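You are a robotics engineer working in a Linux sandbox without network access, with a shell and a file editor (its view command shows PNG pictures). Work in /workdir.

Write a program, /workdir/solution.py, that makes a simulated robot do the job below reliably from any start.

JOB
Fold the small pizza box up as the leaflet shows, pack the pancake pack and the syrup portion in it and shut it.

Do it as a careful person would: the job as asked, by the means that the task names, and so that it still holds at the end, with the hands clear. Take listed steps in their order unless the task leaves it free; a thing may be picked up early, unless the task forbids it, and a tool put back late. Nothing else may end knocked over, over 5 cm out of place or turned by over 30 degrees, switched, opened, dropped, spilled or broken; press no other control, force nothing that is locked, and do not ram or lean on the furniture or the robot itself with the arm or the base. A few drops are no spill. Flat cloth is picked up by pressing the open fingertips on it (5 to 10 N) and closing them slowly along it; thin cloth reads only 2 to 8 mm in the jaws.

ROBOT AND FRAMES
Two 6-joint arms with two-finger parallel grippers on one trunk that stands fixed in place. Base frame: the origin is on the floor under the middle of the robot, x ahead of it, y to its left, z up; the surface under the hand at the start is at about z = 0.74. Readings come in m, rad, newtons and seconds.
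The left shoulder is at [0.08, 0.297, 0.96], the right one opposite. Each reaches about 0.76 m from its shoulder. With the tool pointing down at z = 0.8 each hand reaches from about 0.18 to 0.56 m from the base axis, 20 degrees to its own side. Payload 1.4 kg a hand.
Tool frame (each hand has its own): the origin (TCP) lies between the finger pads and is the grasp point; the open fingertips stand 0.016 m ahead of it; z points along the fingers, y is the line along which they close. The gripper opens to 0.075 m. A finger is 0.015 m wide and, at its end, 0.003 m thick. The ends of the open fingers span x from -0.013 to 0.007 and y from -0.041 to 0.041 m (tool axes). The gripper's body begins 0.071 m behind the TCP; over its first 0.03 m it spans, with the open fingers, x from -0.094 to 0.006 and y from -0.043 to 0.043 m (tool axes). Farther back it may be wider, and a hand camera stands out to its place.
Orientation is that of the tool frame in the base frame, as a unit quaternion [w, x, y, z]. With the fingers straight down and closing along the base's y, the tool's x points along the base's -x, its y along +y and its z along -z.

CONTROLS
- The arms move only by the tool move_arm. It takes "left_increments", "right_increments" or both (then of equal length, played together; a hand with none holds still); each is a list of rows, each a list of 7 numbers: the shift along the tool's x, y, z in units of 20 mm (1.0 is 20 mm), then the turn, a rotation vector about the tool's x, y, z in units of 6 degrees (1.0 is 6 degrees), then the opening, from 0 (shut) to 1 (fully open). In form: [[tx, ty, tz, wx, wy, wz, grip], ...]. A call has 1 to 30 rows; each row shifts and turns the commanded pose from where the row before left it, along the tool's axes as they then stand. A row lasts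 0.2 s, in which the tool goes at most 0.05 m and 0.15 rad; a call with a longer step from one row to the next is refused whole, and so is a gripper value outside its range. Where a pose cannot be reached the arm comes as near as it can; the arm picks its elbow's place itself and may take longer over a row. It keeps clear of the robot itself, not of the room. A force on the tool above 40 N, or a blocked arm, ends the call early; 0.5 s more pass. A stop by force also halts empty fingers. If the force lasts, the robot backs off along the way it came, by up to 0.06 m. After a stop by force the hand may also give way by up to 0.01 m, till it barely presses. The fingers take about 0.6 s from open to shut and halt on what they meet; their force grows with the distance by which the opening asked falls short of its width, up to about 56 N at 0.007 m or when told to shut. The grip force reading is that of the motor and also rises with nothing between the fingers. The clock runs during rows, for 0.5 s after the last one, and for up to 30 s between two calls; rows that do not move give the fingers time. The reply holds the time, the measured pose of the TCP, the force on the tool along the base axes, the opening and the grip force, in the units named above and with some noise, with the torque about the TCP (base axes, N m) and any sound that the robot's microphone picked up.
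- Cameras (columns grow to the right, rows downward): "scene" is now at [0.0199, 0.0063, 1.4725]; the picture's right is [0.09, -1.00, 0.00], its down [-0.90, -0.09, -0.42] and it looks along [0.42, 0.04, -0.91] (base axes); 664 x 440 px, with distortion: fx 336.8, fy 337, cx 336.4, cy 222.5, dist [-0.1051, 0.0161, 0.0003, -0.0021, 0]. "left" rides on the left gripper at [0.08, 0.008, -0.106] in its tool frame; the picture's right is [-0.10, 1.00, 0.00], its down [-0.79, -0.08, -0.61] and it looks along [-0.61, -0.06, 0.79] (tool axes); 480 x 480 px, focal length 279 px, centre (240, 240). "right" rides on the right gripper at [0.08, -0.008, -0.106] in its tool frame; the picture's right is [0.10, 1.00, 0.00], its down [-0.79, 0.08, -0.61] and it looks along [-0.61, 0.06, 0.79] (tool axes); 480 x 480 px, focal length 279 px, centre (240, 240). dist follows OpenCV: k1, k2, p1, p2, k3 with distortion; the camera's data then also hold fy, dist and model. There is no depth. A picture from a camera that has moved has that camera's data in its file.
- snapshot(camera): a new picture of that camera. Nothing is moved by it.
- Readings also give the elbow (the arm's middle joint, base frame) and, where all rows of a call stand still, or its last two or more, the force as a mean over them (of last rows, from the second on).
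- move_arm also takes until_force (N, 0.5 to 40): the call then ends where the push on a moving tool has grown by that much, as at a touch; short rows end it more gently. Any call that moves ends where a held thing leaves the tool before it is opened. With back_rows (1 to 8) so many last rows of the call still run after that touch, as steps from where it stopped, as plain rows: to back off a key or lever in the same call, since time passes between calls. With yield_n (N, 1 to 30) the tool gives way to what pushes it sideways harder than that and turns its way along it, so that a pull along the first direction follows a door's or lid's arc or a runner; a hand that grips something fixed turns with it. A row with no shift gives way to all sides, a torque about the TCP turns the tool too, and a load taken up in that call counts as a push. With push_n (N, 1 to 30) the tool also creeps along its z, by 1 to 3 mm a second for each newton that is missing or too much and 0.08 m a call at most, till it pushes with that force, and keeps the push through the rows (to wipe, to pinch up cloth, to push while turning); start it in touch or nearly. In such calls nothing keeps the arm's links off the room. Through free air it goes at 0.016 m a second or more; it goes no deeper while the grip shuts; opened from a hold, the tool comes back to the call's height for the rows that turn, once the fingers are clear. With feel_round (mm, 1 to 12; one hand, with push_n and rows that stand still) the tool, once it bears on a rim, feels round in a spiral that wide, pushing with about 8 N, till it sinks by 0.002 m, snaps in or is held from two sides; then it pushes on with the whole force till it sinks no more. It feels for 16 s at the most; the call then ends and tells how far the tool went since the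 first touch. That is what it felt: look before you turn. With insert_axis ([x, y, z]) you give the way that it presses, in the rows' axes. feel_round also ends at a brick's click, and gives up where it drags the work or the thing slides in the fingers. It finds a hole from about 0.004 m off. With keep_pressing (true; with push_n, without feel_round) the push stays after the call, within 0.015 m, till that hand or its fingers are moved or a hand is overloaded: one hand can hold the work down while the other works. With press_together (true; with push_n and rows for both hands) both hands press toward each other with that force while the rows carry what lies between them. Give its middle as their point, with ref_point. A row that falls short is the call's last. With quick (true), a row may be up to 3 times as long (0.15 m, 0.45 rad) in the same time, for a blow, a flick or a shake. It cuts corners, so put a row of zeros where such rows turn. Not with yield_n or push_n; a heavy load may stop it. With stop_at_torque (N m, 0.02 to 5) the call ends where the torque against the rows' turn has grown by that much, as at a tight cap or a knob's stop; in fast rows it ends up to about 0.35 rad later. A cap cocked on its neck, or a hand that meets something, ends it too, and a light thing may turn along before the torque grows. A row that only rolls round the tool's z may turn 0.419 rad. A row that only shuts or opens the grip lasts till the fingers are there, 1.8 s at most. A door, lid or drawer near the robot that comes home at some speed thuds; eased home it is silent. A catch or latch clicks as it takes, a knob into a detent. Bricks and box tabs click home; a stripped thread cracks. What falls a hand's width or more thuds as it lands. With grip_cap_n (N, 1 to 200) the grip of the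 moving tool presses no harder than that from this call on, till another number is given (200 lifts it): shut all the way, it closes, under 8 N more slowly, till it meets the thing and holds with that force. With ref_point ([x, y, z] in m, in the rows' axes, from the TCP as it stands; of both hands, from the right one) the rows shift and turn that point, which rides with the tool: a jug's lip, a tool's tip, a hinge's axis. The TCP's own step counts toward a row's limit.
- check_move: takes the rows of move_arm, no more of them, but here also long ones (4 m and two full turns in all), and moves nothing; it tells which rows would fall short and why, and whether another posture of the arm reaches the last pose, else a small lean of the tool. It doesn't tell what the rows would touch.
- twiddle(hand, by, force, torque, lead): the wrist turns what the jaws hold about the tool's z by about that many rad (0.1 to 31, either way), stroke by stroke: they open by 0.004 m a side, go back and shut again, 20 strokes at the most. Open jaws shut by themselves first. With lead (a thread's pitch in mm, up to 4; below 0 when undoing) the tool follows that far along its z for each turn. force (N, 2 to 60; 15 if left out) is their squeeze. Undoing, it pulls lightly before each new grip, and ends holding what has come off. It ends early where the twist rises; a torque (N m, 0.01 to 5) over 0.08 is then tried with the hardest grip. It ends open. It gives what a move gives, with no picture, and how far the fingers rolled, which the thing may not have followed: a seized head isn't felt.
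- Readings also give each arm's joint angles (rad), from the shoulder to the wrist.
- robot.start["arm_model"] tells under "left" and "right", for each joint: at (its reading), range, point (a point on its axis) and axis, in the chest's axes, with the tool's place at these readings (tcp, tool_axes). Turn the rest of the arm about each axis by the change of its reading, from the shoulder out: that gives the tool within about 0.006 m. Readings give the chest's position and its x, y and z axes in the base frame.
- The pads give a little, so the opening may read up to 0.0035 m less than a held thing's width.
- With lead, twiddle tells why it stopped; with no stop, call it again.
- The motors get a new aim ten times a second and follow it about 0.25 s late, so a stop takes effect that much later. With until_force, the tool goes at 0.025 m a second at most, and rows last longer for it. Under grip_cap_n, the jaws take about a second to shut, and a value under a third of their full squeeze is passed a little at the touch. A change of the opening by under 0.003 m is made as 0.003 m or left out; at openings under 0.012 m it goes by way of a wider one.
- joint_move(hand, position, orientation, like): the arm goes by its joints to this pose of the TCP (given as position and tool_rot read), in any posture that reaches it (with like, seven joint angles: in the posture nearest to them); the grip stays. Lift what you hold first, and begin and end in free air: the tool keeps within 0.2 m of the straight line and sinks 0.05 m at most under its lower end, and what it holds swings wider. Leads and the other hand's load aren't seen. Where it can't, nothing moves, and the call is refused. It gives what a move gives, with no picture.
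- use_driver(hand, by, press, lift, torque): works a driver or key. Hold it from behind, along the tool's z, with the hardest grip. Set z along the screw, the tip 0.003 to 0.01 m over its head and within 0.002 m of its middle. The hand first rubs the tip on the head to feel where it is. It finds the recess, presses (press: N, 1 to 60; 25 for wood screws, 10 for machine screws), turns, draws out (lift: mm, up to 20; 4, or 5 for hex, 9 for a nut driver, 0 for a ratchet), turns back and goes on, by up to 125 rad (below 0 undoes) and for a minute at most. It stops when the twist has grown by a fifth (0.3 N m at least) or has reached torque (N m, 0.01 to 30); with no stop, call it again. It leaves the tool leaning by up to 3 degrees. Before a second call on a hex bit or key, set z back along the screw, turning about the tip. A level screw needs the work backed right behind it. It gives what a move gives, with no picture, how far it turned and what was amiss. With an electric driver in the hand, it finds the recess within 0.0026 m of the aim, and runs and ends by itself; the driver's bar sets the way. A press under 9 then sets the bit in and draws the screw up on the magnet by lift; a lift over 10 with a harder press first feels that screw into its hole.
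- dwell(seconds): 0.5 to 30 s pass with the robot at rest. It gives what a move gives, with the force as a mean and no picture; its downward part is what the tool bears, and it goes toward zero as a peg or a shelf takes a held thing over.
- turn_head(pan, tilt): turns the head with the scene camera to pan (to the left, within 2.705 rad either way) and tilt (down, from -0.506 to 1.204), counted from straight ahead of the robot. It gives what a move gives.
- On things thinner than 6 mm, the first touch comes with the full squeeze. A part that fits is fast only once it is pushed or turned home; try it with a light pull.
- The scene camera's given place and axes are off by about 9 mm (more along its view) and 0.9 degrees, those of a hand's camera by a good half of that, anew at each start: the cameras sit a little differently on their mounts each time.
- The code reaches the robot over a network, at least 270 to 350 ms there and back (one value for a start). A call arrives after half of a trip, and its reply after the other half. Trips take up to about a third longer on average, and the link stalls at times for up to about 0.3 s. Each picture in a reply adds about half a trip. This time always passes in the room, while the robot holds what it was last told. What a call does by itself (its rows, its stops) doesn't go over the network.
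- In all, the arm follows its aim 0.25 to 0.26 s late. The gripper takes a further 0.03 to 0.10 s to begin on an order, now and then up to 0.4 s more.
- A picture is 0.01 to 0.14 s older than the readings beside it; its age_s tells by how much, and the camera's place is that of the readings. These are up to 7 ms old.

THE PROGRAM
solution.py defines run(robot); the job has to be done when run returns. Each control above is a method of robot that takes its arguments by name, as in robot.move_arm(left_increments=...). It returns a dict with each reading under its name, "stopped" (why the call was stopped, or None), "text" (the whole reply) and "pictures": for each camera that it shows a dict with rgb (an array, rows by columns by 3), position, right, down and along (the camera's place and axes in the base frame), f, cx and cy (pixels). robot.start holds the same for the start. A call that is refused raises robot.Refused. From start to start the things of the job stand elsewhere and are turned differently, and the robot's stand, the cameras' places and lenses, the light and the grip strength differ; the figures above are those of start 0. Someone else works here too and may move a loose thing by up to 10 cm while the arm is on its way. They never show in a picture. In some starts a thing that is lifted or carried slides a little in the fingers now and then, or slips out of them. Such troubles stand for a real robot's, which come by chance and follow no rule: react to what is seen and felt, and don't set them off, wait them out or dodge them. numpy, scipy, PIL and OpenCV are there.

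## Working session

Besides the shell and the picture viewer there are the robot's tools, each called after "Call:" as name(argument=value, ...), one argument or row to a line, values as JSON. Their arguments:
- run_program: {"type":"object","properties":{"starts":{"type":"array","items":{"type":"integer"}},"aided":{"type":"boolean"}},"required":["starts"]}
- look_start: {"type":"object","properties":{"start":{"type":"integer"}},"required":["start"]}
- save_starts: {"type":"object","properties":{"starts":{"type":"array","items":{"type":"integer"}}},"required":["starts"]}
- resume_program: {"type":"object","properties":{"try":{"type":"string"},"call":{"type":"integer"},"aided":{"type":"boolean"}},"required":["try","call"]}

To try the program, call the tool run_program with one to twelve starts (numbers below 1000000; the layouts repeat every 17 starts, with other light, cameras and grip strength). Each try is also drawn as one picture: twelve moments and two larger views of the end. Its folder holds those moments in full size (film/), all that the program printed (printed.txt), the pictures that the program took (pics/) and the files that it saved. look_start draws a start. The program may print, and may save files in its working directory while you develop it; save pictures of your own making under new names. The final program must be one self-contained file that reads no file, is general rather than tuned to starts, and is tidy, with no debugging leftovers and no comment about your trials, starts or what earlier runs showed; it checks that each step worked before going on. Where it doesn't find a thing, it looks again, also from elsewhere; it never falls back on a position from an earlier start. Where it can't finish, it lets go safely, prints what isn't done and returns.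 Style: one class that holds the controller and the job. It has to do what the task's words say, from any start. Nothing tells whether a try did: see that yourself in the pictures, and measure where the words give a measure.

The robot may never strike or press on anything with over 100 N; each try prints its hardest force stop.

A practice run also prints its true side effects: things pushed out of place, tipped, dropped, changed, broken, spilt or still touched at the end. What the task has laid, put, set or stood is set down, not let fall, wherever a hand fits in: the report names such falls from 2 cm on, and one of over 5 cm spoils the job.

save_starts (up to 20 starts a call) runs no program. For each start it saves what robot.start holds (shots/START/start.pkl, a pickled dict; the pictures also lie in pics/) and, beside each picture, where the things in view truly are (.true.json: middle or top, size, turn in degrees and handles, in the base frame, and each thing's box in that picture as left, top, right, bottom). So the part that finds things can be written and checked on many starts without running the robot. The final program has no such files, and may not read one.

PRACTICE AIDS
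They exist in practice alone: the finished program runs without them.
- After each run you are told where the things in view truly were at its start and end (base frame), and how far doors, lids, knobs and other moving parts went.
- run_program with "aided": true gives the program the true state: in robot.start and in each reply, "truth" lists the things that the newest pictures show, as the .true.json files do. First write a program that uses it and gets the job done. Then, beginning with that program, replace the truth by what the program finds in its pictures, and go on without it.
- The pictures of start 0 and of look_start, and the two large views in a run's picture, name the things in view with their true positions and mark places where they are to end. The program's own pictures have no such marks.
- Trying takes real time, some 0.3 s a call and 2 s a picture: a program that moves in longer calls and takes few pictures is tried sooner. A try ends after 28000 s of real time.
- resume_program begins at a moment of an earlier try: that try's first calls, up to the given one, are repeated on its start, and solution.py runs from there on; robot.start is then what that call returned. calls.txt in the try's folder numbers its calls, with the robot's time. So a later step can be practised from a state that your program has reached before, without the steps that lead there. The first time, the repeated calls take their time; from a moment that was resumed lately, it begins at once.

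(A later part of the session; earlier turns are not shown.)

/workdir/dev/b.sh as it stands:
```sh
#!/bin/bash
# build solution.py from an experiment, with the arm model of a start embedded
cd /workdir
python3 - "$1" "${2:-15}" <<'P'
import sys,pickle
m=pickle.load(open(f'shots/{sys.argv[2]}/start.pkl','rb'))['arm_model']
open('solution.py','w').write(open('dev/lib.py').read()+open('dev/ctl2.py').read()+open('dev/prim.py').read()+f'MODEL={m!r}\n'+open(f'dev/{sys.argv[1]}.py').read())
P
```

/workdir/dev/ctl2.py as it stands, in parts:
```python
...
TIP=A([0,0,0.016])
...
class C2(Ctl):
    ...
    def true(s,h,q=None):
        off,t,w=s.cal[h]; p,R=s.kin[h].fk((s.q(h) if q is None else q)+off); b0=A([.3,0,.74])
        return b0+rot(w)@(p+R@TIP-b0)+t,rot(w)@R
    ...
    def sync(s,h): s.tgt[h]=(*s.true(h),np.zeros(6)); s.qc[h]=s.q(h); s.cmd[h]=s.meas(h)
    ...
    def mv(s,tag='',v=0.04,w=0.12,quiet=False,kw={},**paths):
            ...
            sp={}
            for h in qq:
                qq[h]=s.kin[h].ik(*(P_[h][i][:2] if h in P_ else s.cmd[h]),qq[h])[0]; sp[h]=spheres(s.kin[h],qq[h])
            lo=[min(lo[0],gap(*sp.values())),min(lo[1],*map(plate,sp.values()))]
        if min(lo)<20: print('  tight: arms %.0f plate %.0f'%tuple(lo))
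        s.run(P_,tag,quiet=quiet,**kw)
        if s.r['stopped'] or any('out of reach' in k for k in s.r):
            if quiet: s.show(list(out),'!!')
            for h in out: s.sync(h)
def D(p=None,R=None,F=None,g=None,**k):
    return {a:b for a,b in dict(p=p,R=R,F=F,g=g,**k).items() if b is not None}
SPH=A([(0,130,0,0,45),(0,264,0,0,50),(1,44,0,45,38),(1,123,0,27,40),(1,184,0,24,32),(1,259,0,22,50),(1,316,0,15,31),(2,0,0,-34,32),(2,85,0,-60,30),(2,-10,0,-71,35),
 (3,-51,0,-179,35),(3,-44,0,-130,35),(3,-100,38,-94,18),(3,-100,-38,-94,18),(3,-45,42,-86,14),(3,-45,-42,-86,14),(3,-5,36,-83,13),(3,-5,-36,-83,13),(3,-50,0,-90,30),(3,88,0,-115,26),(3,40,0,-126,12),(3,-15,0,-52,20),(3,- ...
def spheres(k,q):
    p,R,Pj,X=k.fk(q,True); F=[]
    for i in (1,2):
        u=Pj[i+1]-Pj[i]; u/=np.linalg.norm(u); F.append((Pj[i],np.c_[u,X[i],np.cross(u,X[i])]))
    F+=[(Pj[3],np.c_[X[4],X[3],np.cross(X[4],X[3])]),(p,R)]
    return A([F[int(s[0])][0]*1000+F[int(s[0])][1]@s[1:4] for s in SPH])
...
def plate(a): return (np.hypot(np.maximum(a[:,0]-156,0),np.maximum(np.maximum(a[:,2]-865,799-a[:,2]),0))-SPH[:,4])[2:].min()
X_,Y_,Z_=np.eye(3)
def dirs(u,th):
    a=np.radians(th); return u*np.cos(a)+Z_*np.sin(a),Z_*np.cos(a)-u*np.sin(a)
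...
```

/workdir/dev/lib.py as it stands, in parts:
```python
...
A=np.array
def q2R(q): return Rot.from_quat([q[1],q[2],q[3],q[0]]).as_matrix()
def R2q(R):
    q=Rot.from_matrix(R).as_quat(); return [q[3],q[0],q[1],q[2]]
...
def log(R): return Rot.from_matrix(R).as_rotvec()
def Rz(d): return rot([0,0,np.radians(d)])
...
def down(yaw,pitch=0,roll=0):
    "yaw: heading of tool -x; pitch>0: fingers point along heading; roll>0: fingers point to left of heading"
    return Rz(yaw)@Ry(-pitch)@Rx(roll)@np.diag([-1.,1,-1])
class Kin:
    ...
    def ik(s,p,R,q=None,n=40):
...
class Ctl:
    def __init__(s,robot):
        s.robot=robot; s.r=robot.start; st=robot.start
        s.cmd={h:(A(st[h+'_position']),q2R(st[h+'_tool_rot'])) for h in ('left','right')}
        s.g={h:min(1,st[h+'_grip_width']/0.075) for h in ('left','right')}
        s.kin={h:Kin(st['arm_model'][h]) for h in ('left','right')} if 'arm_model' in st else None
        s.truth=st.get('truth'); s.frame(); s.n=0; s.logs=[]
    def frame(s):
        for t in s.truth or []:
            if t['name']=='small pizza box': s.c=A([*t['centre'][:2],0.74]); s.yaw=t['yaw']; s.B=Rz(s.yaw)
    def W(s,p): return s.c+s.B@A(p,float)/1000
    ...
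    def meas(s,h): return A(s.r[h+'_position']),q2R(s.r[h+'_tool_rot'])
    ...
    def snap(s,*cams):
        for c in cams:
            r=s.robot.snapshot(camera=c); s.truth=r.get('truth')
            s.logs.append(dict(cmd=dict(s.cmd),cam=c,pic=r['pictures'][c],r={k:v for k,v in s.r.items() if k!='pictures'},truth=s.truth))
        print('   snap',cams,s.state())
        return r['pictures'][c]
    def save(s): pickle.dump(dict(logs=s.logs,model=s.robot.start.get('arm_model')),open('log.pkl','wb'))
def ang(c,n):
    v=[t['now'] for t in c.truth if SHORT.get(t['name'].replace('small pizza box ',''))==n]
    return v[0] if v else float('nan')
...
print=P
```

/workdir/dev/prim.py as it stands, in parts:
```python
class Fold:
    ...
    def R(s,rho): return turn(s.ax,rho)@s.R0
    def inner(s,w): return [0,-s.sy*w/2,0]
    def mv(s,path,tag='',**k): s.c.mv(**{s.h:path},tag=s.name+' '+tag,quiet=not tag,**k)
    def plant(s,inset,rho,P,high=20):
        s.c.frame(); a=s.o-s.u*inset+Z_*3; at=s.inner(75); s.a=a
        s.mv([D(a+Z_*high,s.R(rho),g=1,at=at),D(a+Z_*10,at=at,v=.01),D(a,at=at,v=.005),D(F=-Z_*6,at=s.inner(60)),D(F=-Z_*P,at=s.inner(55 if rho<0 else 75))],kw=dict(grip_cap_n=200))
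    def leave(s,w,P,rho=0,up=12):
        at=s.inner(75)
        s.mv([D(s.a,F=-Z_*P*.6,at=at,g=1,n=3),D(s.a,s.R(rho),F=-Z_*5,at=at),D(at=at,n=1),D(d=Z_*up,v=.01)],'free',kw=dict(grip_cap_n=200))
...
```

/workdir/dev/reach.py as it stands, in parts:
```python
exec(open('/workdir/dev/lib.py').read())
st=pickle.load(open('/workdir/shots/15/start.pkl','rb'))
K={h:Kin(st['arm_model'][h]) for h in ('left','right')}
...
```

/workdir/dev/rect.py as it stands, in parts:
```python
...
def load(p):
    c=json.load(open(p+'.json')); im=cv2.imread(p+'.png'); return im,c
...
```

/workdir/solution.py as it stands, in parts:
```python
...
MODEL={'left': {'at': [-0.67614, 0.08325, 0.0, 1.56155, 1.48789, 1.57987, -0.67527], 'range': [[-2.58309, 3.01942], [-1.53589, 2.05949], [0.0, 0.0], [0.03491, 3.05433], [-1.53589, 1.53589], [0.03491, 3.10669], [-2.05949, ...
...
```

View /workdir/tmp/leaf.png

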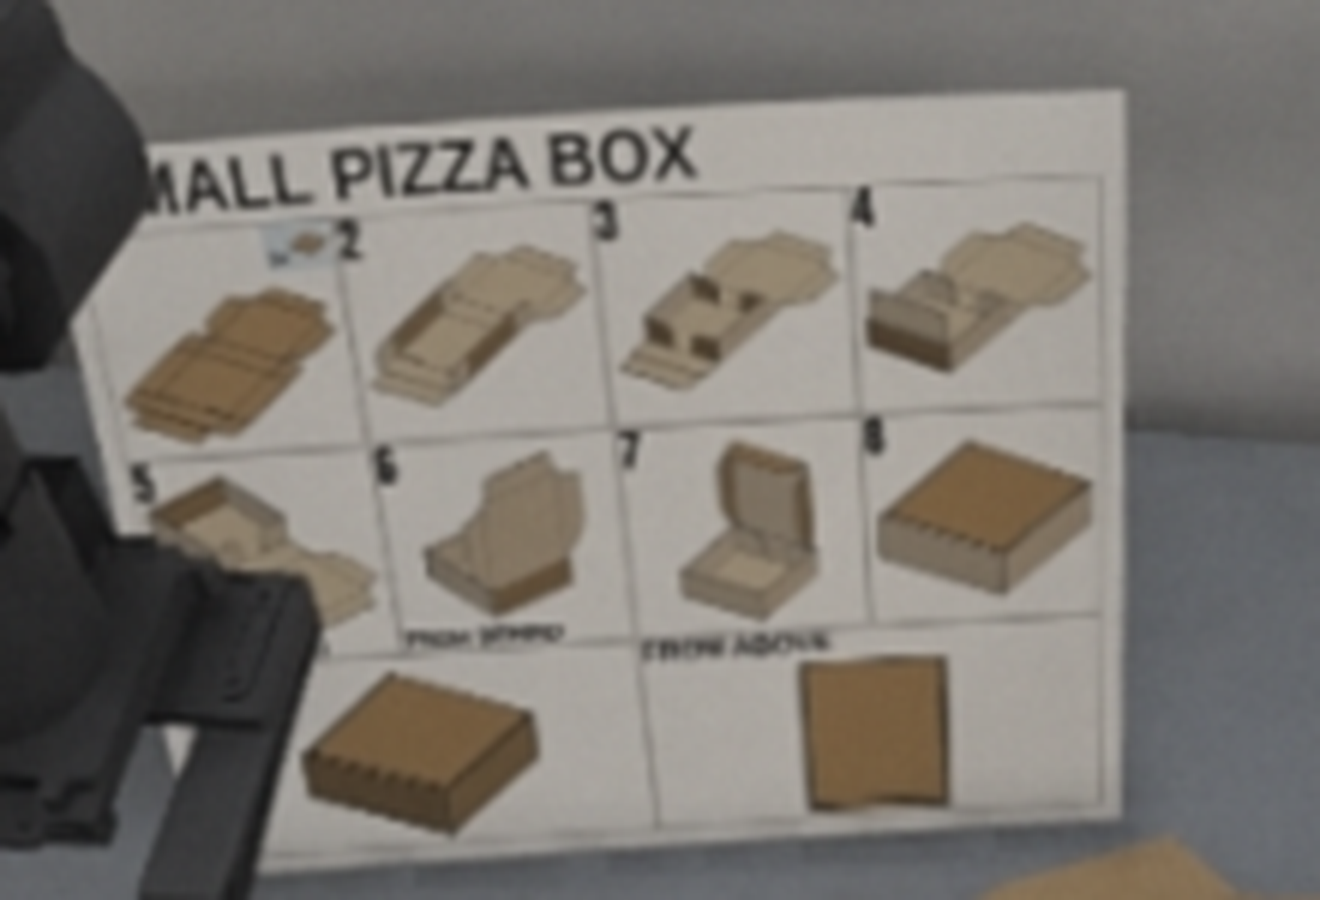

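```bash
cd /workdir; python3 -c "
import json
d=json.load(open('shots/15/pics/000_scene.true.json'))
print(json.dumps(d)[:5000])
"
```

```text
{"time_s": 0.0, "things": [{"name": "small pizza box", "centre": [0.366, 0.077, 0.741], "size": [0.163, 0.173, 0.003], "yaw": -177.0, "tilt": 0, "foot_top_z": [0.74, 0.743], "box": [294, 188, 369, 252]}, {"name": "pancake pack", "centre": [0.451, 0.386, 0.751], "size": [0.115, 0.052, 0.022], "yaw": 76.0, "tilt": 0, "foot_top_z": [0.74, 0.762], "box": [202, 161, 248, 192]}, {"name": "small pizza box inside", "top": [0.366, 0.075, 0.743], "size": [0.136, 0.136], "yaw": -177.0}, {"name": "syrup portion", "centre": [0.339, -0.407, 0.749], "size": [0.048, 0.048, 0.018], "yaw": 131.0, "tilt": 0, "foot_top_z": [0.74, 0.758], "box": [516, 241, 536, 260]}, {"name": "small pizza box lid flap", "centre": [0.384, -0.244, 0.741], "handles": [[0.385, -0.258, 0.741]], "moves": "turns", "axis": [-1.0, -0.06, 0.0], "pivot": [0.383, -0.223, 0.741], "now": 0.0, "shut_open": [90.0, 0.0], "box": [450, 203, 470, 255]}, {"name": "small pizza box right lid wing", "centre": [0.282, -0.151, 0.741], "handles": [[0.267, -0.164, 0.741]], "moves": "turns", "axis": [-0.06, 1.0, 0.0], "pivot": [0.301, -0.147, 0.741], "now": 0.0, "shut_open": [90.0, 0.0], "box": [390, 252, 451, 274]}, {"name": "small pizza box inner wall", "centre": [0.356, 0.246, 0.741], "handles": [[0.355, 0.263, 0.741]], "moves": "turns", "axis": [1.0, 0.06, 0.0], "pivot": [0.357, 0.221, 0.741], "now": -0.0, "shut_open": [90.0, 0.0], "box": [252, 187, 281, 243]}, {"name": "small pizza box wall top", "centre": [0.358, 0.218, 0.741], "moves": "turns", "axis": [1.0, 0.06, 0.0], "pivot": [0.358, 0.214, 0.741], "now": -0.0, "shut_open": [90.0, 0.0], "box": [272, 188, 284, 243]}, {"name": "small pizza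 box lid", "centre": [0.378, -0.142, 0.741], "moves": "turns", "axis": [-1.0, -0.06, 0.0], "pivot": [0.373, -0.061, 0.741], "now": 0.0, "shut_open": [90.0, 0.0], "box": [387, 196, 454, 258]}, {"name": "small pizza box right front ear", "centre": [0.252, 0.183, 0.741], "handles": [[0.255, 0.206, 0.741]], "moves": "turns", "axis": [1.0, 0.06, 0.0], "pivot": [0.253, 0.154, 0.741], "now": -0.0, "shut_open": [90.0, 0.0], "box": [269, 245, 295, 265]}, {"name": "small pizza box front wall", "centre": [0.359, 0.189, 0.741], "moves": "turns", "axis": [1.0, 0.06, 0.0], "pivot": [0.361, 0.163, 0.741], "now": -0.0, "shut_open": [90.0, 0.0], "box": [274, 187, 303, 247]}, {"name": "small pizza box left lid wing", "centre": [0.475, -0.14, 0.741], "handles": [[0.491, -0.151, 0.741]], "moves": "turns", "axis": [0.06, -1.0, 0.0], "pivot": [0.455, -0.138, 0.741], "now": 0.0, "shut_open": [90.0, 0.0], "box": [391, 183, 447, 200]}]}
```

```bash
cd /workdir; cat > dev/feas.py <<'E'
import pickle,sys,json
exec(open('dev/lib.py').read().replace('print=P',''));exec(open('dev/ctl2.py').read())
M=pickle.load(open('shots/15/start.pkl','rb'))['arm_model']; K={h:Kin(M[h]) for h in M}
if __name__=='__main__':
    for h in K: print(h,K[h].lim.round(2).tolist(),K[h].pt.round(3).tolist(),K[h].p)
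    XE=[.18,.18,.25,.31,.2,.18,.28,.21,.26,.3,.25,.2,.19,.18,.25,.21,.3];XL=[.54,.5,.7,.76,.57,.55,.69,.63,.67,.72,.63,.61,.61,.57,.64,.65,.71]
    for i in range(17):
        T={}
        for c in ('scene','left','right'):
            for t in json.load(open(f'shots/{i}/pics/000_{c}.true.json'))['things']: T[t['name']]=t
        print(i,XE[i],XL[i],*[(T[n]['centre'][:2],T[n]['yaw']) if n in T else None for n in ('small pizza box','pancake pack','syrup portion')])
E
python3 dev/feas.py
```

```text
left [[-2.58, 3.02], [-1.54, 2.06], [0.03, 3.05], [-1.54, 1.54], [0.03, 3.11], [-2.06, 2.06]] [[0.06, 0.3, 0.919], [0.076, 0.312, 0.96], [0.093, 0.326, 1.223], [0.287, 0.482, 1.265], [0.318, 0.507, 1.191], [0.287, 0.483, 1.156]] [0.2435 0.4844 1.0245]
right [[-2.58, 3.02], [-1.54, 2.06], [0.03, 3.05], [-1.54, 1.54], [0.03, 3.11], [-2.06, 2.06]] [[0.06, -0.3, 0.919], [0.078, -0.309, 0.96], [0.098, -0.32, 1.223], [0.321, -0.436, 1.216], [0.357, -0.455, 1.142], [0.322, -0.437, 1.106]] [ 0.2778 -0.4389  0.9752]
0 0.18 0.54 ([0.381, 0.148], -154.0) ([0.305, 0.461], -123.0) ([0.256, -0.355], -49.0)
1 0.18 0.5 ([0.297, -0.009], -164.0) ([0.425, 0.231], 146.0) ([0.314, -0.401], -133.0)
2 0.25 0.7 ([0.497, 0.111], -168.0) ([0.481, 0.466], -114.0) ([0.405, -0.284], -136.0)
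3 0.31 0.76 ([0.497, 0.045], -149.0) ([0.475, 0.456], 162.0) ([0.409, -0.278], 78.0)
4 0.2 0.57 ([0.417, 0.071], 166.0) ([0.368, 0.398], -38.0) ([0.554, -0.381], 137.0)
5 0.18 0.55 ([0.366, 0.021], 175.0) ([0.358, 0.383], 145.0) ([0.565, -0.322], 81.0)
6 0.28 0.69 ([0.505, 0.11], 149.0) ([0.412, 0.475], -28.0) ([0.363, -0.302], 160.0)
7 0.21 0.63 ([0.417, 0.09], -170.0) ([0.457, 0.484], -104.0) ([0.323, -0.257], 85.0)
8 0.26 0.67 ([0.444, 0.025], 173.0) ([0.466, 0.273], 180.0) ([0.527, -0.366], -149.0)
9 0.3 0.72 ([0.468, 0.086], 145.0) ([0.577, 0.355], 29.0) ([0.444, -0.308], 153.0)
10 0.25 0.63 ([0.443, 0.169], 154.0) ([0.477, 0.473], 40.0) ([0.381, -0.21], 176.0)
11 0.2 0.61 ([0.362, -0.01], 14.0) ([0.491, 0.346], 150.0) ([0.427, -0.378], 17.0)
12 0.19 0.61 ([0.409, 0.041], -165.0) ([0.467, 0.325], -112.0) ([0.289, -0.322], -51.0)
13 0.18 0.57 ([0.348, 0.101], 149.0) ([0.473, 0.426], -148.0) ([0.408, -0.344], -165.0)
14 0.25 0.64 ([0.474, 0.093], 173.0) ([0.472, 0.487], -125.0) ([0.507, -0.298], 35.0)
15 0.21 0.65 ([0.366, 0.077], -177.0) ([0.451, 0.386], 76.0) ([0.339, -0.407], 131.0)
16 0.3 0.71 ([0.512, 0.012], 151.0) ([0.557, 0.365], 176.0) ([0.565, -0.329], -49.0)
```

View /workdir/tmp/all0.png

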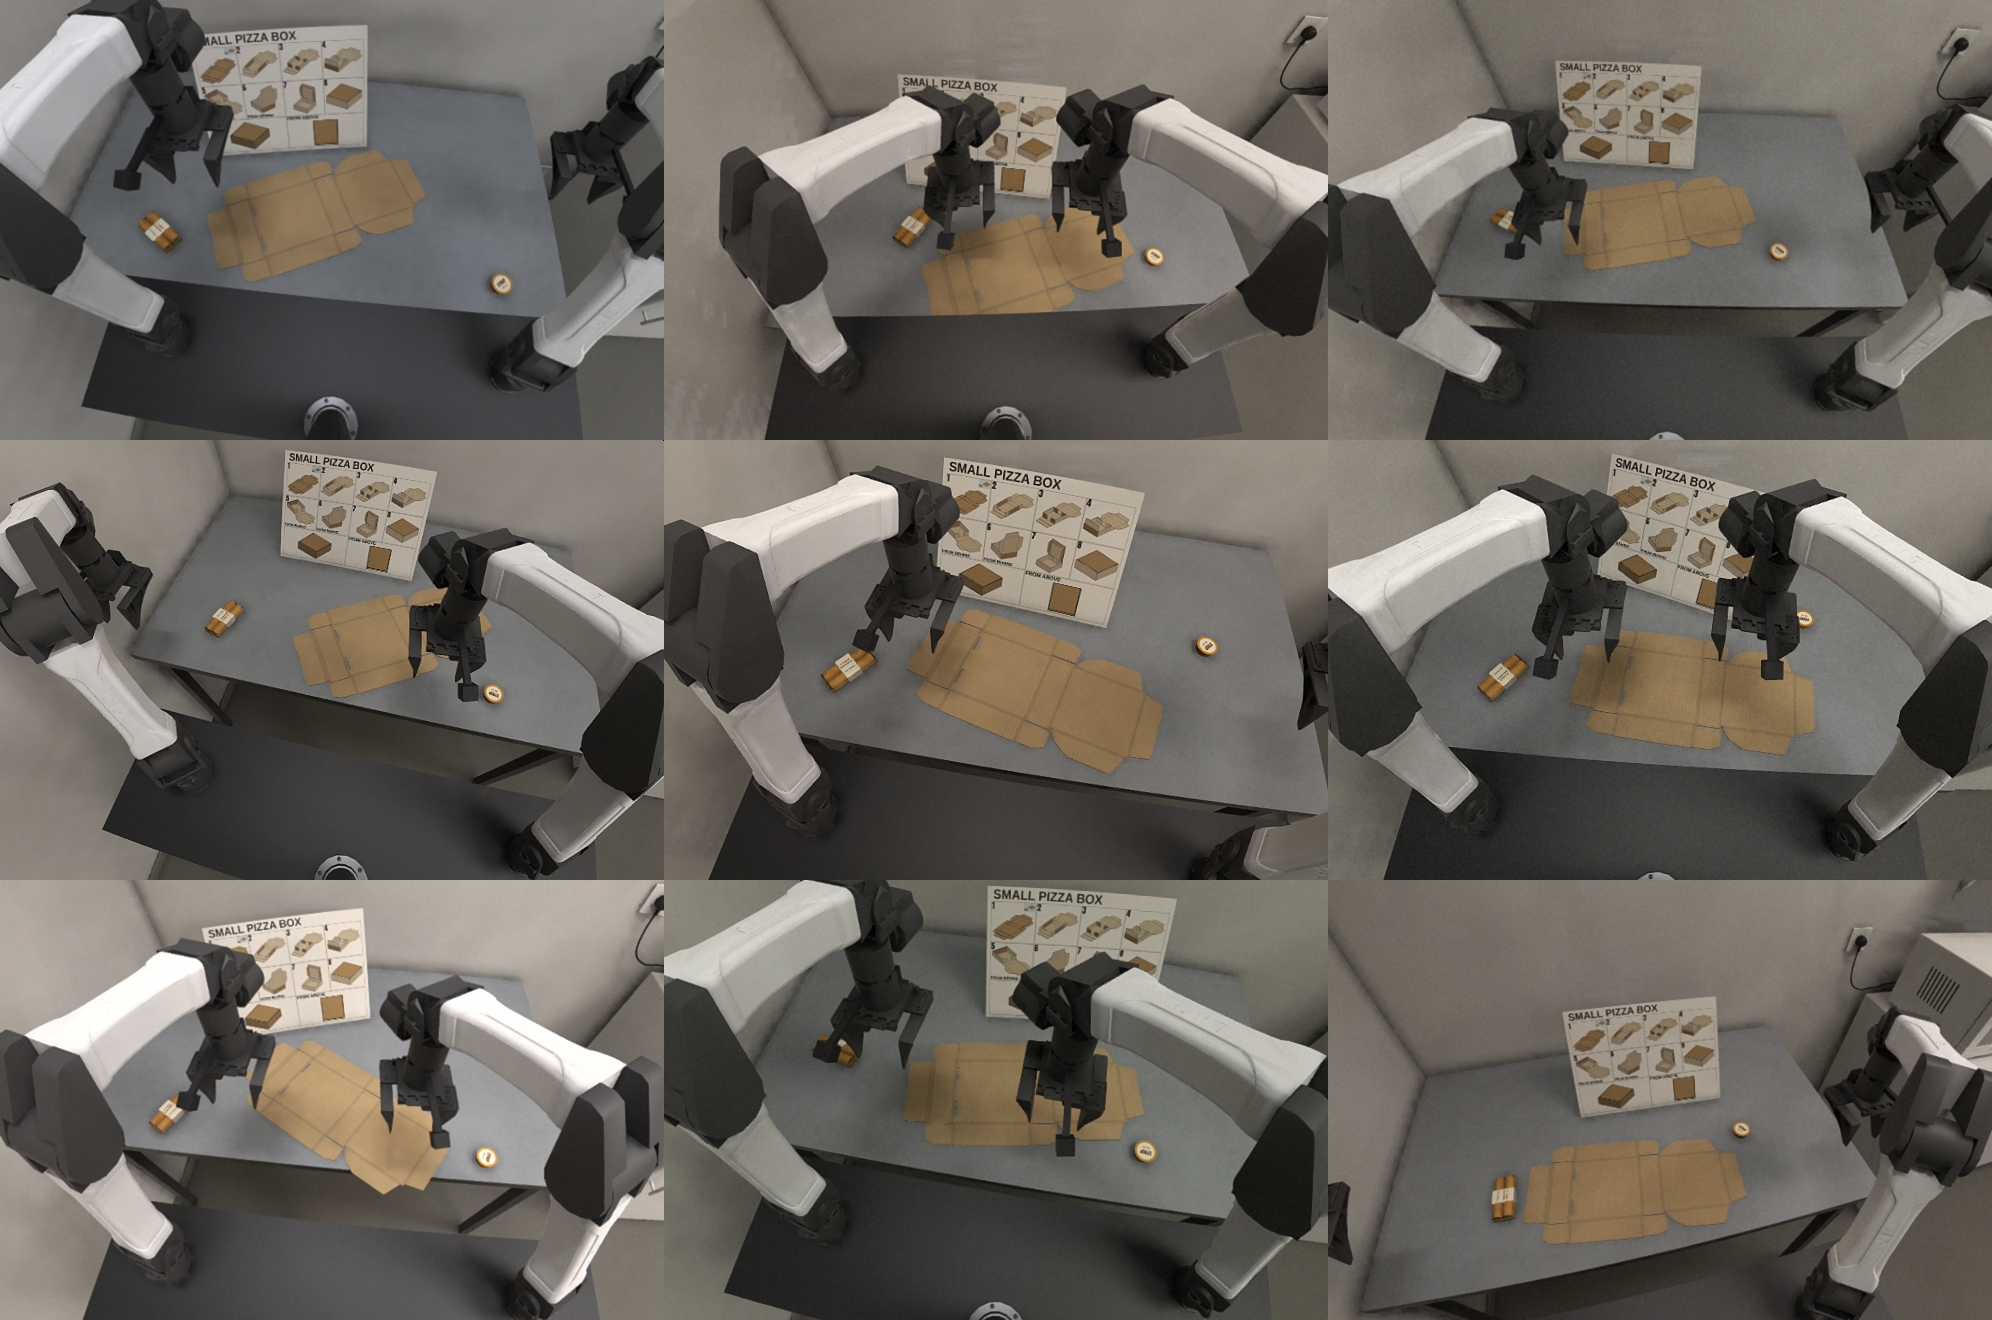

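```bash
cd /workdir; cat > dev/feas2.py <<'E'
exec(open('dev/feas.py').read().split("if __name__")[0])
import itertools
def grip_R(d,e,phi,flip):
    "panel direction d, crease direction e; fingers point along -d leaning phi toward e"
    z=-d*np.cos(np.radians(phi))+e*np.sin(np.radians(phi)); y=np.cross(d,e)*flip
    return np.c_[np.cross(y,z),y,z]
def margin(h,p,R,q):
    q,err=K[h].ik(p-R@TIP,R,q,25); lim=K[h].lim
    m=np.degrees(np.minimum(q-lim[:,0],lim[:,1]-q)).min() if err<1e-3 else -err*1000
    sp=spheres(K[h],q); tb=(sp[:-1,2]-740-SPH[:-1,4]).min()
    return q,m,tb,plate(sp),(sp[:,0]+SPH[:,4]-0.25*(sp[:,2]-740)).max()
def test(h,c,al,sg,yg,phi,flip,ths=(90,65,40,115,145)):
    B=Rz(180-al); u=B@X_*sg; e=B@Y_*(-1 if h=='right' else 1); o=A([*c,.7415])+B@A([sg*81.5,yg,0])/1000
    q=A([np.arctan2(o[1]-K[h].pt[0,1],o[0]-.06),.5,1.5,1.3,1.57,0]); out=[];q90=None
    for th in ths:
        d=dirs(u,th)[0]; q,m,tb,pl,far=margin(h,o+d*.033,grip_R(d,e,phi,flip),q if th!=115 else q90)
        if th==90:q90=q
        out.append((m,tb,pl,-far))
        if m<-5: break
    return A(out).min(0)
if __name__=='__main__':
  for c in [(.30,.05),(.36,.05),(.42,.05),(.42,.15),(.48,.05)]:
    for al in (0,20,35,50):
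        o=f'{c} a{al}: '
        for sg in (1,-1):
            best=(-999,)
            for h,yg,phi,flip in itertools.product(('left','right'),(-50,50),(-15,0,15,30,45),(1,-1)):
                m,tb,pl,far=test(h,c,al,sg,yg,phi,flip); sc=min(m,tb/2,pl/2)
                if sc>best[0]: best=(sc,h[0],yg,phi,flip,int(m),int(tb),int(pl),int(-far))
            o+=f' {"RS" if sg>0 else "LS"} {best[1:]}'
        print(o,flush=True)
E
time python3 dev/feas2.py
```

```text
(0.3, 0.05) a0:  RS ('l', -50, 0, 1, -10, 27, -35, 482) LS ('r', 50, 30, -1, -12, 60, 165, 420)
(0.3, 0.05) a20:  RS ('l', -50, 45, -1, 6, -24, -31, 519) LS ('r', -50, 30, 1, -5, 39, 163, 555)
(0.3, 0.05) a35:  RS ('r', 50, -15, 1, -14, 63, -13, 296) LS ('r', -50, 30, 1, 32, 28, 21, 541)
(0.3, 0.05) a50:  RS ('r', -50, 0, 1, -6, 81, 44, 365) LS ('r', -50, 15, 1, 20, 33, 45, 538)
(0.36, 0.05) a0:  RS ('l', -50, 30, 1, 0, 28, -35, 551) LS ('r', 50, 15, -1, -6, 76, 229, 470)
(0.36, 0.05) a20:  RS ('l', -50, -15, -1, -7, 43, -23, 340) LS ('r', -50, 45, 1, 25, 11, 0, 600)
(0.36, 0.05) a35:  RS ('r', -50, 30, 1, 32, 28, -12, 477) LS ('r', -50, 30, 1, 27, 28, 39, 601)
(0.36, 0.05) a50:  RS ('l', -50, 15, 1, -9, 73, 53, 428) LS ('r', -50, 15, 1, 19, 33, 105, 598)
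(0.42, 0.05) a0:  RS ('l', 50, 45, 1, 2, 11, -27, 579) LS ('l', -50, -15, 1, -6, 74, 204, 550)
(0.42, 0.05) a20:  RS ('r', -50, 30, 1, -5, 29, -3, 526) LS ('r', 50, 45, 1, -10, 16, 173, 615)
(0.42, 0.05) a35:  RS ('r', -50, 30, 1, 30, 28, 22, 537) LS ('r', 50, 30, 1, 19, 28, 21, 610)
(0.42, 0.05) a50:  RS ('r', -50, 45, 1, 32, 11, 35, 509) LS ('r', 50, 15, 1, 24, 33, 88, 590)
(0.42, 0.15) a0:  RS ('l', -50, -15, -1, -5, 74, 62, 391) LS ('l', 50, -15, 1, -6, 74, 204, 550)
(0.42, 0.15) a20:  RS ('r', 50, 30, 1, 27, 28, -12, 501) LS ('r', 50, 15, 1, -9, 82, 179, 507)
(0.42, 0.15) a35:  RS ('r', -50, 45, 1, 39, 11, 2, 516) LS ('r', 50, 30, 1, 11, 28, 44, 603)
(0.42, 0.15) a50:  RS ('r', 50, 45, 1, 27, 11, -25, 432) LS ('r', 50, 30, 1, 29, 28, 82, 558)
(0.48, 0.05) a0:  RS ('l', -50, 0, -1, -6, 72, 124, 447) LS ('l', 50, 30, 1, -6, 76, 232, 591)
(0.48, 0.05) a20:  RS ('r', -50, 45, 1, 24, 11, -7, 577) LS ('l', 50, 45, 1, -21, 36, 242, 600)
(0.48, 0.05) a35:  RS ('r', 50, 30, 1, 28, 28, 24, 539) LS ('r', 50, 45, 1, 26, 11, 34, 643)
(0.48, 0.05) a50:  RS ('r', 50, 30, 1, 32, 28, 48, 521) LS ('r', 50, 30, 1, 32, 28, 81, 617)
real	0m15.837s
user	0m15.941s
sys	0m0.080s
```

```bash
cd /workdir; cat > dev/blk.py <<'E'
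exec(open('dev/feas.py').read().split("if __name__")[0])
L=pickle.load(open(sys.argv[1]+'/log.pkl','rb'))['logs']
for l in L:
    r=l['r']
    if 'cam' in l: continue
    for h in ('left',):
        p,R=l['cmd'][h]; pm,Rm=A(r[h+'_position']),q2R(r[h+'_tool_rot'])
        qm=A(r[h+'_joint angles'])[[0,1,3,4,5,6]]; qm=K[h].ik(pm,Rm,qm)[0]; qc=K[h].ik(p,R,qm)[0]
        d=np.linalg.norm(p-pm)*1000
        if d>15 or r['stopped']: print(r['time_s'],((p-pm)*1000).round(0),np.degrees(log(R@Rm.T)).round(0),(qc-qm).round(3),r[h+'_ft_force'],str(r['stopped'])[:200])
for l in L:
    if l['r']['stopped']: print(l['r']['text'][:900]); break
E
python3 dev/blk.py runs/021_start15
```

```text
21.5 [-51.  48. -29.] [ 9. 11.  1.] [-0.006  0.084  0.055  0.107 -0.024  0.015] [2.3, -1.1, 19.8] None
23.6 [-30.  39. -29.] [7. 7. 1.] [-0.018  0.079  0.045  0.047  0.009  0.003] [-2.6, -1.5, 19.1] None
28.1 [ 29.  11. -38.] [ 2. -8. -2.] [-0.018  0.079  0.014 -0.162  0.113 -0.043] [-5.0, -2.3, 14.3] None
34.2 [-45.  41. -28.] [ 8. 10.  1.] [-0.006  0.077  0.049  0.089 -0.022  0.016] [0.5, -2.5, 17.4] None
36.3 [-23.  32. -26.] [6. 5. 1.] [-0.015  0.073  0.033  0.036  0.015  0.002] [-3.9, -0.4, 17.0] None
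41.7 [ 59.  -2. -53.] [ -3. -15.  -4.] [-0.023  0.064 -0.017 -0.277  0.114 -0.055] [-7.0, -0.3, 15.6] None
48.2 [-37.  33. -24.] [6. 8. 1.] [-0.007  0.062  0.046  0.063 -0.021  0.014] [1.0, -1.4, 12.5] None
53.3 [ 41.   7. -38.] [  1. -10.  -1.] [-0.022  0.07   0.003 -0.193  0.12  -0.027] [-5.2, -1.5, 19.8] None
55.6 [  5.  13. -27.] [ 3. -2. -2.] [-0.001  0.06   0.017 -0.067  0.076 -0.023] [-2.4, -0.3, 14.2] None
62.6 [-16.  17. -23.] [3. 3. 0.] [-0.006  0.059  0.028 -0.003  0.015 -0.005] [-0.7, -0.2, 12.2] None
67.0 [ 19.   5. -30.] [ 0. -5. -2.] [-0.013  0.058  0.006 -0.115  0.051 -0.038] [-3.0, 0.5, 12.7] None
69.2 [  1.  11. -28.] [ 3. -1. -1.] [-0.002  0.059  0.021 -0.063  0.052 -0.016] [1.4, -0.4, 12.7] None
79.1 [-31.  27. -66.] [ 6.  6. -1.] [-0.008  0.123  0.048 -0.024  0.042 -0.024] [-0.2, -1.2, 22.4] None
81.2 [-58.  33. -66.] [ 7. 12. -1.] [ 0.002  0.127  0.062  0.058  0.025 -0.008] [4.4, -1.1, 19.8] None
85.3 [-128.   62.  -90.] [13. 28.  1.] [ 0.008  0.13   0.088  0.313 -0.056  0.036] [1.7, 0.0, -0.5] stopped in row 14 (left hand): the arm was blocked (hand on something outside); the commanded pose is now the measured one
88.2 [12. -3.  9.] [-1. -3.  1.] [-0.002 -0.02   0.003 -0.04   0.012  0.009] [-1.1, 0.2, -0.5] None
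91.6 [-17.  20. -56.] [4. 4. 1.] [-0.012  0.105  0.041 -0.063  0.028 -0.001] [-2.3, -1.8, 22.2] None
93.7 [-48.  25. -57.] [ 6. 10.  1.] [0.001 0.105 0.06  0.028 0.01  0.015] [3.9, -0.3, 18.6] None
99.5 [-110.   59.  -94.] [13. 26. -0.] [ 0.01   0.129  0.066  0.306 -0.073  0.049] [-1.8, 1.5, 1.3] stopped in row 22 (left hand): the arm was blocked (hand on something outside); the commanded pose is now the measured one
105.9 [-13.  19. -38.] [ 4.  2. -0.] [-0.006  0.064  0.051 -0.053  0.046 -0.016] [-0.4, 0.1, 18.5] None
111.1 [-88.  39. -62.] [ 8. 19. -0.] [ 0.012  0.081  0.073  0.195 -0.069  0.035] [3.5, 0.5, 18.0] None
112.4 [-51.  33. -54.] [ 7. 16. -1.] [-0.025  0.103 -0.03   0.228 -0.065 -0.01 ] [0.7, 0.0, 0.3] stopped in row 3 (left hand): the force on the tool passed its limit at 40 N (the readings are from after the stop); the commanded pose is now the measured one
119.0 [-26.  26. -33.] [5. 5. 1.] [-0.006  0.062  0.038  0.029  0.025 -0.002] [0.3, -0.2, 13.5] None
123.4 [-51.  38. -44.] [ 7. 12.  1.] [-0.005  0.076  0.044  0.12  -0.03   0.024] [2.0, -0.9, 15.1] None
125.5 [-38.  31. -41.] [6. 9. 0.] [-0.01   0.069  0.039  0.077 -0.017  0.005] [0.7, -0.2, 13.0] None
127.9 [12. -3.  9.] [-1. -3.  1.] [-0.002 -0.016 -0.001 -0.036  0.021  0.   ] [-0.2, 0.0, -0.7] None
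time_s: 85.3
left_position: [0.4926, 0.0808, 0.7798]
left_tool_rot: [0.28, 0.696, 0.657, 0.067]
left_ft_force: [1.7, 0.0, -0.5]
left_moment: [0.04, -0.05, -0.03]
left_grip_width: 0.05
left_finger_force: 0.1
left_joint angles: [0.541, 0.675, 0.0, 1.895, -0.014, 1.55, -1.08]
left_elbow: [0.2189, 0.2049, 1.166]
right_position: [0.4039, -0.1442, 0.7544]
right_tool_rot: [0.164, -0.558, 0.799, 0.153]
right_ft_force: [1.4, -0.1, 0.2]
right_moment: [0.05, 0.0, 0.02]
right_grip_width: 0.0
right_finger_force: 44.0
right_joint angles: [0.34, 0.609, 0.0, 2.009, 0.274, 1.189, -0.831]
right_elbow: [0.221, -0.2431, 1.177]
left joints allow a turn about the tool's z of: [0.873, -3.142]
chest position: [-0.0003, -0.0001, 0.9601]
chest axes: [[1.0, 0.0001, 0.0], [-0.0001, 1.0, 0.0], [0.0, 0.0, 1.0]]
head pan, tilt: [0.131, 1.122]
stops so far: 1
stopped in row 14 (left hand): the arm was blocked (hand on 
```

```bash
cd /workdir; cat > dev/feas3.py <<'E'
exec(open('dev/feas2.py').read().split("if __name__")[0])
def rng(h,c,al,sg,yg,phi,flip,xl):
    B=Rz(180-al); u=B@X_*sg; e=B@Y_*(-1 if h=='right' else 1); o=A([*c,.7415])+B@A([sg*81.5,yg,0])/1000
    q0=A([np.arctan2(o[1]-K[h].pt[0,1],o[0]-.06),.5,1.5,1.3,1.57,0]); res=[]
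    for ths in (range(90,34,-5),range(90,156,5)):
        q=q0; last=None
        for th in ths:
            d=dirs(u,th)[0]; q,m,tb,pl,far=margin(h,o+d*.033,grip_R(d,e,phi,flip),q)
            if m<6 or tb<12 or pl<10 or far>xl*1000-10: break
            last=th
        res.append(last)
    return res
for xl,c in [(.50,(.30,.05)),(.50,(.27,.05)),(.55,(.34,.05)),(.55,(.34,.12)),(.62,(.38,.07)),(.72,(.44,.07))]:
    for al in (0,15,25,35,45):
        o=f'xl{xl} {c} a{al}: '
        for sg in (1,-1):
            r=[(rng(h,c,al,sg,yg,phi,1,xl),h[0],yg,phi) for h,yg,phi in itertools.product(('left','right'),(-50,0,50),(0,15,30))]
            r=[x for x in r if x[0][0]]
            if r: o+=f'\n    {"RS" if sg>0 else "LS"} both {max(r,key=lambda x:min(60-x[0][0],x[0][1]-140))} lo {min(r,key=lambda x:x[0][0])} hi {max(r,key=lambda x:x[0][1])}'.replace("'",'').replace(', ',',')
        print(o.replace('\n   ',''),flush=True)
E
time python3 dev/feas3.py
```

```text
Traceback (most recent call last):
  File "/workdir/dev/feas3.py", line 1, in <module>
    exec(open('dev/feas2.py').read().split("if __name__")[0])
    ~~~~^^^^^^^^^^^^^^^^^^^^^^^^^^^^^^^^^^^^^^^^^^^^^^^^^^^^^
  File "<string>", line 1
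    exec(open('dev/feas.py').read().split("
                                          ^
SyntaxError: unterminated string literal (detected at line 1)

real	0m0.067s
user	0m0.054s
sys	0m0.012s
```

```bash
cd /workdir; python3 - <<'E'
a=open('dev/feas.py').read().split("if __name__")[0]
b=open('dev/feas2.py').read().split('\n',1)[1].split("if __name__")[0]
open('dev/fbase.py','w').write(a+b)
c=open('dev/feas3.py').read().split('\n',1)[1]
open('dev/feas3.py','w').write("exec(open('dev/fbase.py').read())\n"+c)
E
time python3 dev/feas3.py
```

```text
xl0.5 (0.3, 0.05) a0:  RS both ([90,145],l,-50,15) lo ([90,145],l,-50,15) hi ([90,150],l,50,30) LS both ([65,135],r,-50,30) lo ([65,135],r,-50,30) hi ([75,140],l,-50,0)
xl0.5 (0.3, 0.05) a15:  RS both ([85,135],l,-50,15) lo ([80,115],r,-50,0) hi ([90,150],r,-50,30) LS both ([60,140],r,0,30) lo ([60,140],r,0,30) hi ([80,150],r,0,0)
xl0.5 (0.3, 0.05) a25:  RS both ([75,130],l,-50,30) lo ([75,130],l,-50,30) hi ([90,150],r,-50,15) LS both ([65,140],r,-50,30) lo ([50,135],r,50,30) hi ([70,150],r,-50,15)
xl0.5 (0.3, 0.05) a35:  RS both ([70,125],l,-50,30) lo ([70,125],l,-50,30) hi ([90,150],r,-50,15) LS both ([60,145],r,0,15) lo ([40,130],r,50,30) hi ([90,150],l,-50,30)
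xl0.5 (0.3, 0.05) a45:  RS both ([75,125],l,-50,15) lo ([75,125],l,-50,15) hi ([90,150],r,-50,15) LS both ([55,145],r,0,15) lo ([35,110],r,50,30) hi ([80,150],l,-50,15)
xl0.5 (0.27, 0.05) a0:  LS both ([60,135],r,-50,30) lo ([60,135],r,-50,30) hi ([70,135],l,-50,0)
xl0.5 (0.27, 0.05) a15:  LS both ([65,135],r,-50,15) lo ([55,135],r,-50,30) hi ([90,140],r,-50,0)
xl0.5 (0.27, 0.05) a25:  RS both ([90,135],l,-50,15) lo ([90,135],l,-50,15) hi ([90,135],l,-50,15) LS both ([60,140],r,-50,15) lo ([45,130],r,50,30) hi ([80,150],r,-50,0)
xl0.5 (0.27, 0.05) a35:  RS both ([80,130],l,-50,30) lo ([80,130],l,-50,30) hi ([80,150],r,-50,0) LS both ([60,145],r,-50,15) lo ([35,110],r,50,30) hi ([80,145],l,-50,30)
xl0.5 (0.27, 0.05) a45:  RS both ([80,130],l,-50,15) lo ([80,130],l,-50,15) hi ([90,150],r,-50,0) LS both ([55,150],r,-50,15) lo ([35,115],r,0,30) hi ([80,150],l,-50,30)
xl0.55 (0.34, 0.05) a0:  RS both ([75,130],l,-50,0) lo ([75,130],l,-50,0) hi ([75,145],l,-50,30) LS both ([65,135],r,50,30) lo ([65,135],r,50,30) hi ([75,150],l,-50,0)
xl0.55 (0.34, 0.05) a15:  RS both ([70,130],l,-50,30) lo ([65,100],r,-50,0) hi ([70,150],r,-50,30) LS both ([65,140],r,-50,30) lo ([60,135],r,0,30) hi ([80,150],l,-50,0)
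xl0.55 (0.34, 0.05) a25:  RS both ([70,130],l,0,30) lo ([65,125],l,-50,30) hi ([70,150],r,-50,30) LS both ([60,150],r,0,15) lo ([50,140],r,50,30) hi ([80,150],l,-50,0)
xl0.55 (0.34, 0.05) a35:  RS both ([70,150],r,-50,15) lo ([60,120],l,-50,30) hi ([70,150],r,-50,15) LS both ([50,150],r,50,15) lo ([40,140],r,50,30) hi ([80,150],l,-50,0)
xl0.55 (0.34, 0.05) a45:  RS both ([65,150],r,-50,15) lo ([60,120],l,-50,15) hi ([65,150],r,-50,15) LS both ([50,150],r,0,15) lo ([35,150],r,0,30) hi ([80,150],l,-50,0)
xl0.55 (0.34, 0.12) a0:  RS both ([75,135],l,-50,0) lo ([75,135],l,-50,0) hi ([75,145],l,0,30) LS both ([70,135],r,50,30) lo ([70,135],r,50,30) hi ([75,150],l,0,0)
xl0.55 (0.34, 0.12) a15:  RS both ([70,130],l,-50,30) lo ([70,130],l,-50,30) hi ([70,150],r,-50,30) LS both ([65,140],r,0,30) lo ([55,135],r,50,30) hi ([85,150],r,0,15)
xl0.55 (0.34, 0.12) a25:  RS both ([70,130],l,0,30) lo ([70,125],l,-50,30) hi ([70,150],r,-50,30) LS both ([55,145],r,0,30) lo ([45,140],r,50,30) hi ([85,150],l,-50,30)
xl0.55 (0.34, 0.12) a35:  RS both ([75,130],l,-50,0) lo ([70,125],l,-50,15) hi ([75,150],r,-50,30) LS both ([50,150],r,0,30) lo ([35,140],r,50,30) hi ([80,150],l,-50,15)
xl0.55 (0.34, 0.12) a45:  RS both ([70,150],r,-50,30) lo ([70,150],r,-50,30) hi ([70,150],r,-50,30) LS both ([35,150],r,0,30) lo ([35,150],r,0,30) hi ([75,150],l,0,15)
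xl0.62 (0.38, 0.07) a0:  RS both ([65,135],l,-50,30) lo ([55,125],l,-50,0) hi ([65,135],l,-50,30) LS both ([70,145],l,-50,30) lo ([70,145],l,-50,30) hi ([80,150],l,-50,0)
xl0.62 (0.38, 0.07) a15:  RS both ([55,145],r,-50,30) lo ([50,115],r,-50,15) hi ([60,150],r,0,30) LS both ([60,135],r,50,30) lo ([60,135],r,50,30) hi ([80,150],l,-50,0)
xl0.62 (0.38, 0.07) a25:  RS both ([50,150],r,-50,30) lo ([50,120],r,-50,15) hi ([50,150],r,-50,30) LS both ([55,145],r,0,30) lo ([45,140],r,50,30) hi ([85,150],l,-50,0)
xl0.62 (0.38, 0.07) a35:  RS both ([50,150],r,-50,30) lo ([50,120],l,-50,15) hi ([50,150],r,-50,30) LS both ([50,150],r,-50,30) lo ([35,150],r,0,30) hi ([85,150],l,-50,0)
xl0.62 (0.38, 0.07) a45:  RS both ([45,150],r,-50,30) lo ([45,150],r,-50,30) hi ([90,150],r,-50,15) LS both ([40,150],r,-50,30) lo ([35,150],r,0,30) hi ([85,150],l,-50,0)
xl0.72 (0.44, 0.07) a0:  RS both ([50,125],l,-50,30) lo ([45,115],l,-50,0) hi ([50,125],l,-50,30) LS both ([80,150],l,-50,30) lo ([80,150],l,-50,30) hi ([90,150],l,-50,0)
xl0.72 (0.44, 0.07) a15:  RS both ([50,140],r,50,30) lo ([40,95],r,-50,15) hi ([50,140],r,50,30) LS both ([75,150],r,50,30) lo ([75,150],r,50,30) hi ([90,150],l,-50,0)
xl0.72 (0.44, 0.07) a25:  RS both ([45,150],r,0,30) lo ([35,110],l,-50,30) hi ([45,150],r,0,30) LS both ([65,150],r,50,30) lo ([65,150],r,50,30) hi ([90,150],l,-50,0)
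xl0.72 (0.44, 0.07) a35:  RS both ([35,150],r,-50,30) lo ([35,110],l,-50,15) hi ([35,150],r,-50,30) LS both ([45,150],r,50,30) lo ([45,150],r,50,30) hi ([90,150],l,-50,0)
xl0.72 (0.44, 0.07) a45:  RS both ([35,150],r,0,30) lo ([35,150],r,0,30) hi ([55,150],r,-50,30) LS both ([35,150],r,0,30) lo ([35,150],r,0,30) hi ([90,150],l,-50,0)
real	0m27.488s
user	0m27.545s
sys	0m0.096s
```

```bash
cd /workdir; python3 - <<'E'
s=open('dev/ctl2.py').read()
s=s.replace("            for h in out: s.sync(h)\n","""            for h in out: s.sync(h)
            s.bad=True
    def resync(s,h):
        p,R=s.meas(h); s.r=s.robot.joint_move(hand=h,position=(p+[0,0,.01]).tolist(),orientation=R2q(R),like=s.r[h+'_joint angles']); s.truth=s.r.get('truth')
        s.sync(h); s.cmd[h]=(p+[0,0,.01],R)
""")
open('dev/ctl2.py','w').write(s)
E
cat >> dev/prim.py <<'E'
    def lift2(s,th1,inset,N,P,step=5,n=2):
        s.plant(inset,-2,P); F=-s.u*4-Z_*P; path=[D(s.a,F=F,at=s.inner(s.L+inset),g=0,n=5)]
        for th in np.arange(th1,2,-step)[::-1]:
            i=inset*max(.4,1-th/40); b=i*s.u+s.L*dirs(s.u,th)[0]-Z_*3; w=np.linalg.norm(b); rho=np.degrees(np.arctan2(b[2],b@s.u))
            path.append(D(s.o-s.u*i+Z_*3,s.R(rho),F=F,M=s.ax*min(.15,th/100),at=s.inner(w),n=n))
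        s.mv(path,'roll%.0f'%rho,kw=dict(grip_cap_n=N)); s.leave(w,P)
    def clamp(s,th0,t,hmax=22):
        s.c.frame(); R=s.R(-t); f=-s.u*np.sin(np.radians(t))-Z_*np.cos(np.radians(t)); out=lambda w:[0,s.sy*w/2,0]
        E=lambda th:s.o+Z_*1.5+s.L*dirs(s.u,th)[0]-1.5*dirs(s.u,th)[1]
        h=min(hmax,(E(th0)[2]-2)/np.cos(np.radians(t))); W=lambda th:(3+h*np.cos(np.radians(th+t)))/np.sin(np.radians(th+t))
        w0=min(75,W(th0)+22); b=E(th0)+h*f
        s.mv([D(b+s.u*12+Z_*45,R,g=w0/75,at=out(w0)),D(b+s.u*12+Z_*8,at=out(w0),v=.015),D(b+s.u*11,at=out(w0),v=.005),D(b+s.u*9,at=out(w0),n=2)],'beside',kw=dict(grip_cap_n=200))
        path=[D(b,at=out(W(th0)),g=W(th0)/75,n=4)]
        for th in np.linspace(th0,90-t,12)[1:]:
            path.append(D(E(th)+h*f,at=out(W(th)),g=W(th)/75 if W(th)>12 else 0,F=-Z_*3,M=s.ax*min(.15,(th-th0)/150),n=1))
        s.mv(path+[D(s.pt(90-t,h),g=0,F=-Z_*3,M=s.ax*.15,n=4)],'clamp'); s.depth=h; s.th=90-t
    def pt(s,th,h): return s.o+Z_*1.5+(s.L-h)*dirs(s.u,th)[0]
    def turn(s,th1,M=.15,tag='turn',hold=2):
        path=[D(s.pt(th,s.depth),s.R(th-90),F=-Z_*3,M=s.ax*M,n=1) for th in np.linspace(s.th,th1,int(abs(th1-s.th)/6)+2)[1:]]
        s.mv(path+[D(F=-Z_*3,M=s.ax*M,n=hold)],tag+'%d'%th1); s.th=th1
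    def release(s,g=.4,up=60):
        s.mv([D(g=g,n=3),D(d=dirs(s.u,s.th)[0]*up)],'release')
def drag(c,xy,yaw,pl=(0,-110),pr=(0,190),N=6):
    "both closed fingertips press on the blank and carry it to the pose"
    c.frame(); c0,y0=c.c.copy(),c.yaw; dy=(yaw-y0+180)%360-180; pts={'left':A([*pl,3.]),'right':A([*pr,3.])}
    def Rh(h,p):
        w=c.W(p); v=w[:2]-[.06,.3 if h=='left' else -.3]; r=np.linalg.norm(v)
        return c.B.T@down(np.degrees(np.arctan2(v[1],v[0])),np.clip((r-.3)*140+10,5,32))
    c.mv(**{h:[D(p+Z_*70,Rh(h,p),g=0),D(p+Z_*14),D(p,v=.005),D(F=-Z_*N),D(F=-Z_*N,n=2)] for h,p in pts.items()},tag='touch')
    paths={}
    for h,p in pts.items():
        paths[h]=[]; last=p
        for u in np.linspace(0,1,13)[1:]:
            q=c.b(c0+(A([*xy,.74])-c0)*u+Rz(y0+dy*u)@p/1000); v=q-last; last=q
            paths[h].append(D(q,Rh(h,q),F=-Z_*N+v/max(1,np.linalg.norm(v))*N*.45,n=2))
        paths[h].append(D(F=-Z_*N,n=2))
    c.mv(**paths,tag='drag')
    c.mv(**{h:[D(n=2),D(d=Z_*12,v=.006),D(d=Z_*90)] for h in pts},tag='up'); c.frame()
E
cat > dev/e19.py <<'E'
def run(robot):
    c=C2(robot,MODEL); c.snap('scene'); c.frame()
    drag(c,(.39,.07),150)
    print(c.c,c.yaw)
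    c.mv(left=D(c.b([.3,.42,.95]),c.B.T@down(10,10)),quiet=True)
    c.snap('scene')
    for sg,name,yg in ((1,'RS',-30),(-1,'LS',40)):
        f=Fold(c,'right',[sg*81.5,yg,0],X_*sg,51,down(-90,25),name)
        c.mv(right=D([sg*100,yg,80],f.R(0),g=1),quiet=True)
        f.lift2(55,14,9,16)
        if ang(c,name)<12: continue
        f.clamp(ang(c,name),20)
        f.turn(110); f.turn(142); f.turn(90,0); f.release()
        c.snap('scene')
    c.save()
E
dev/b.sh e19
```

```text
(no output)
```

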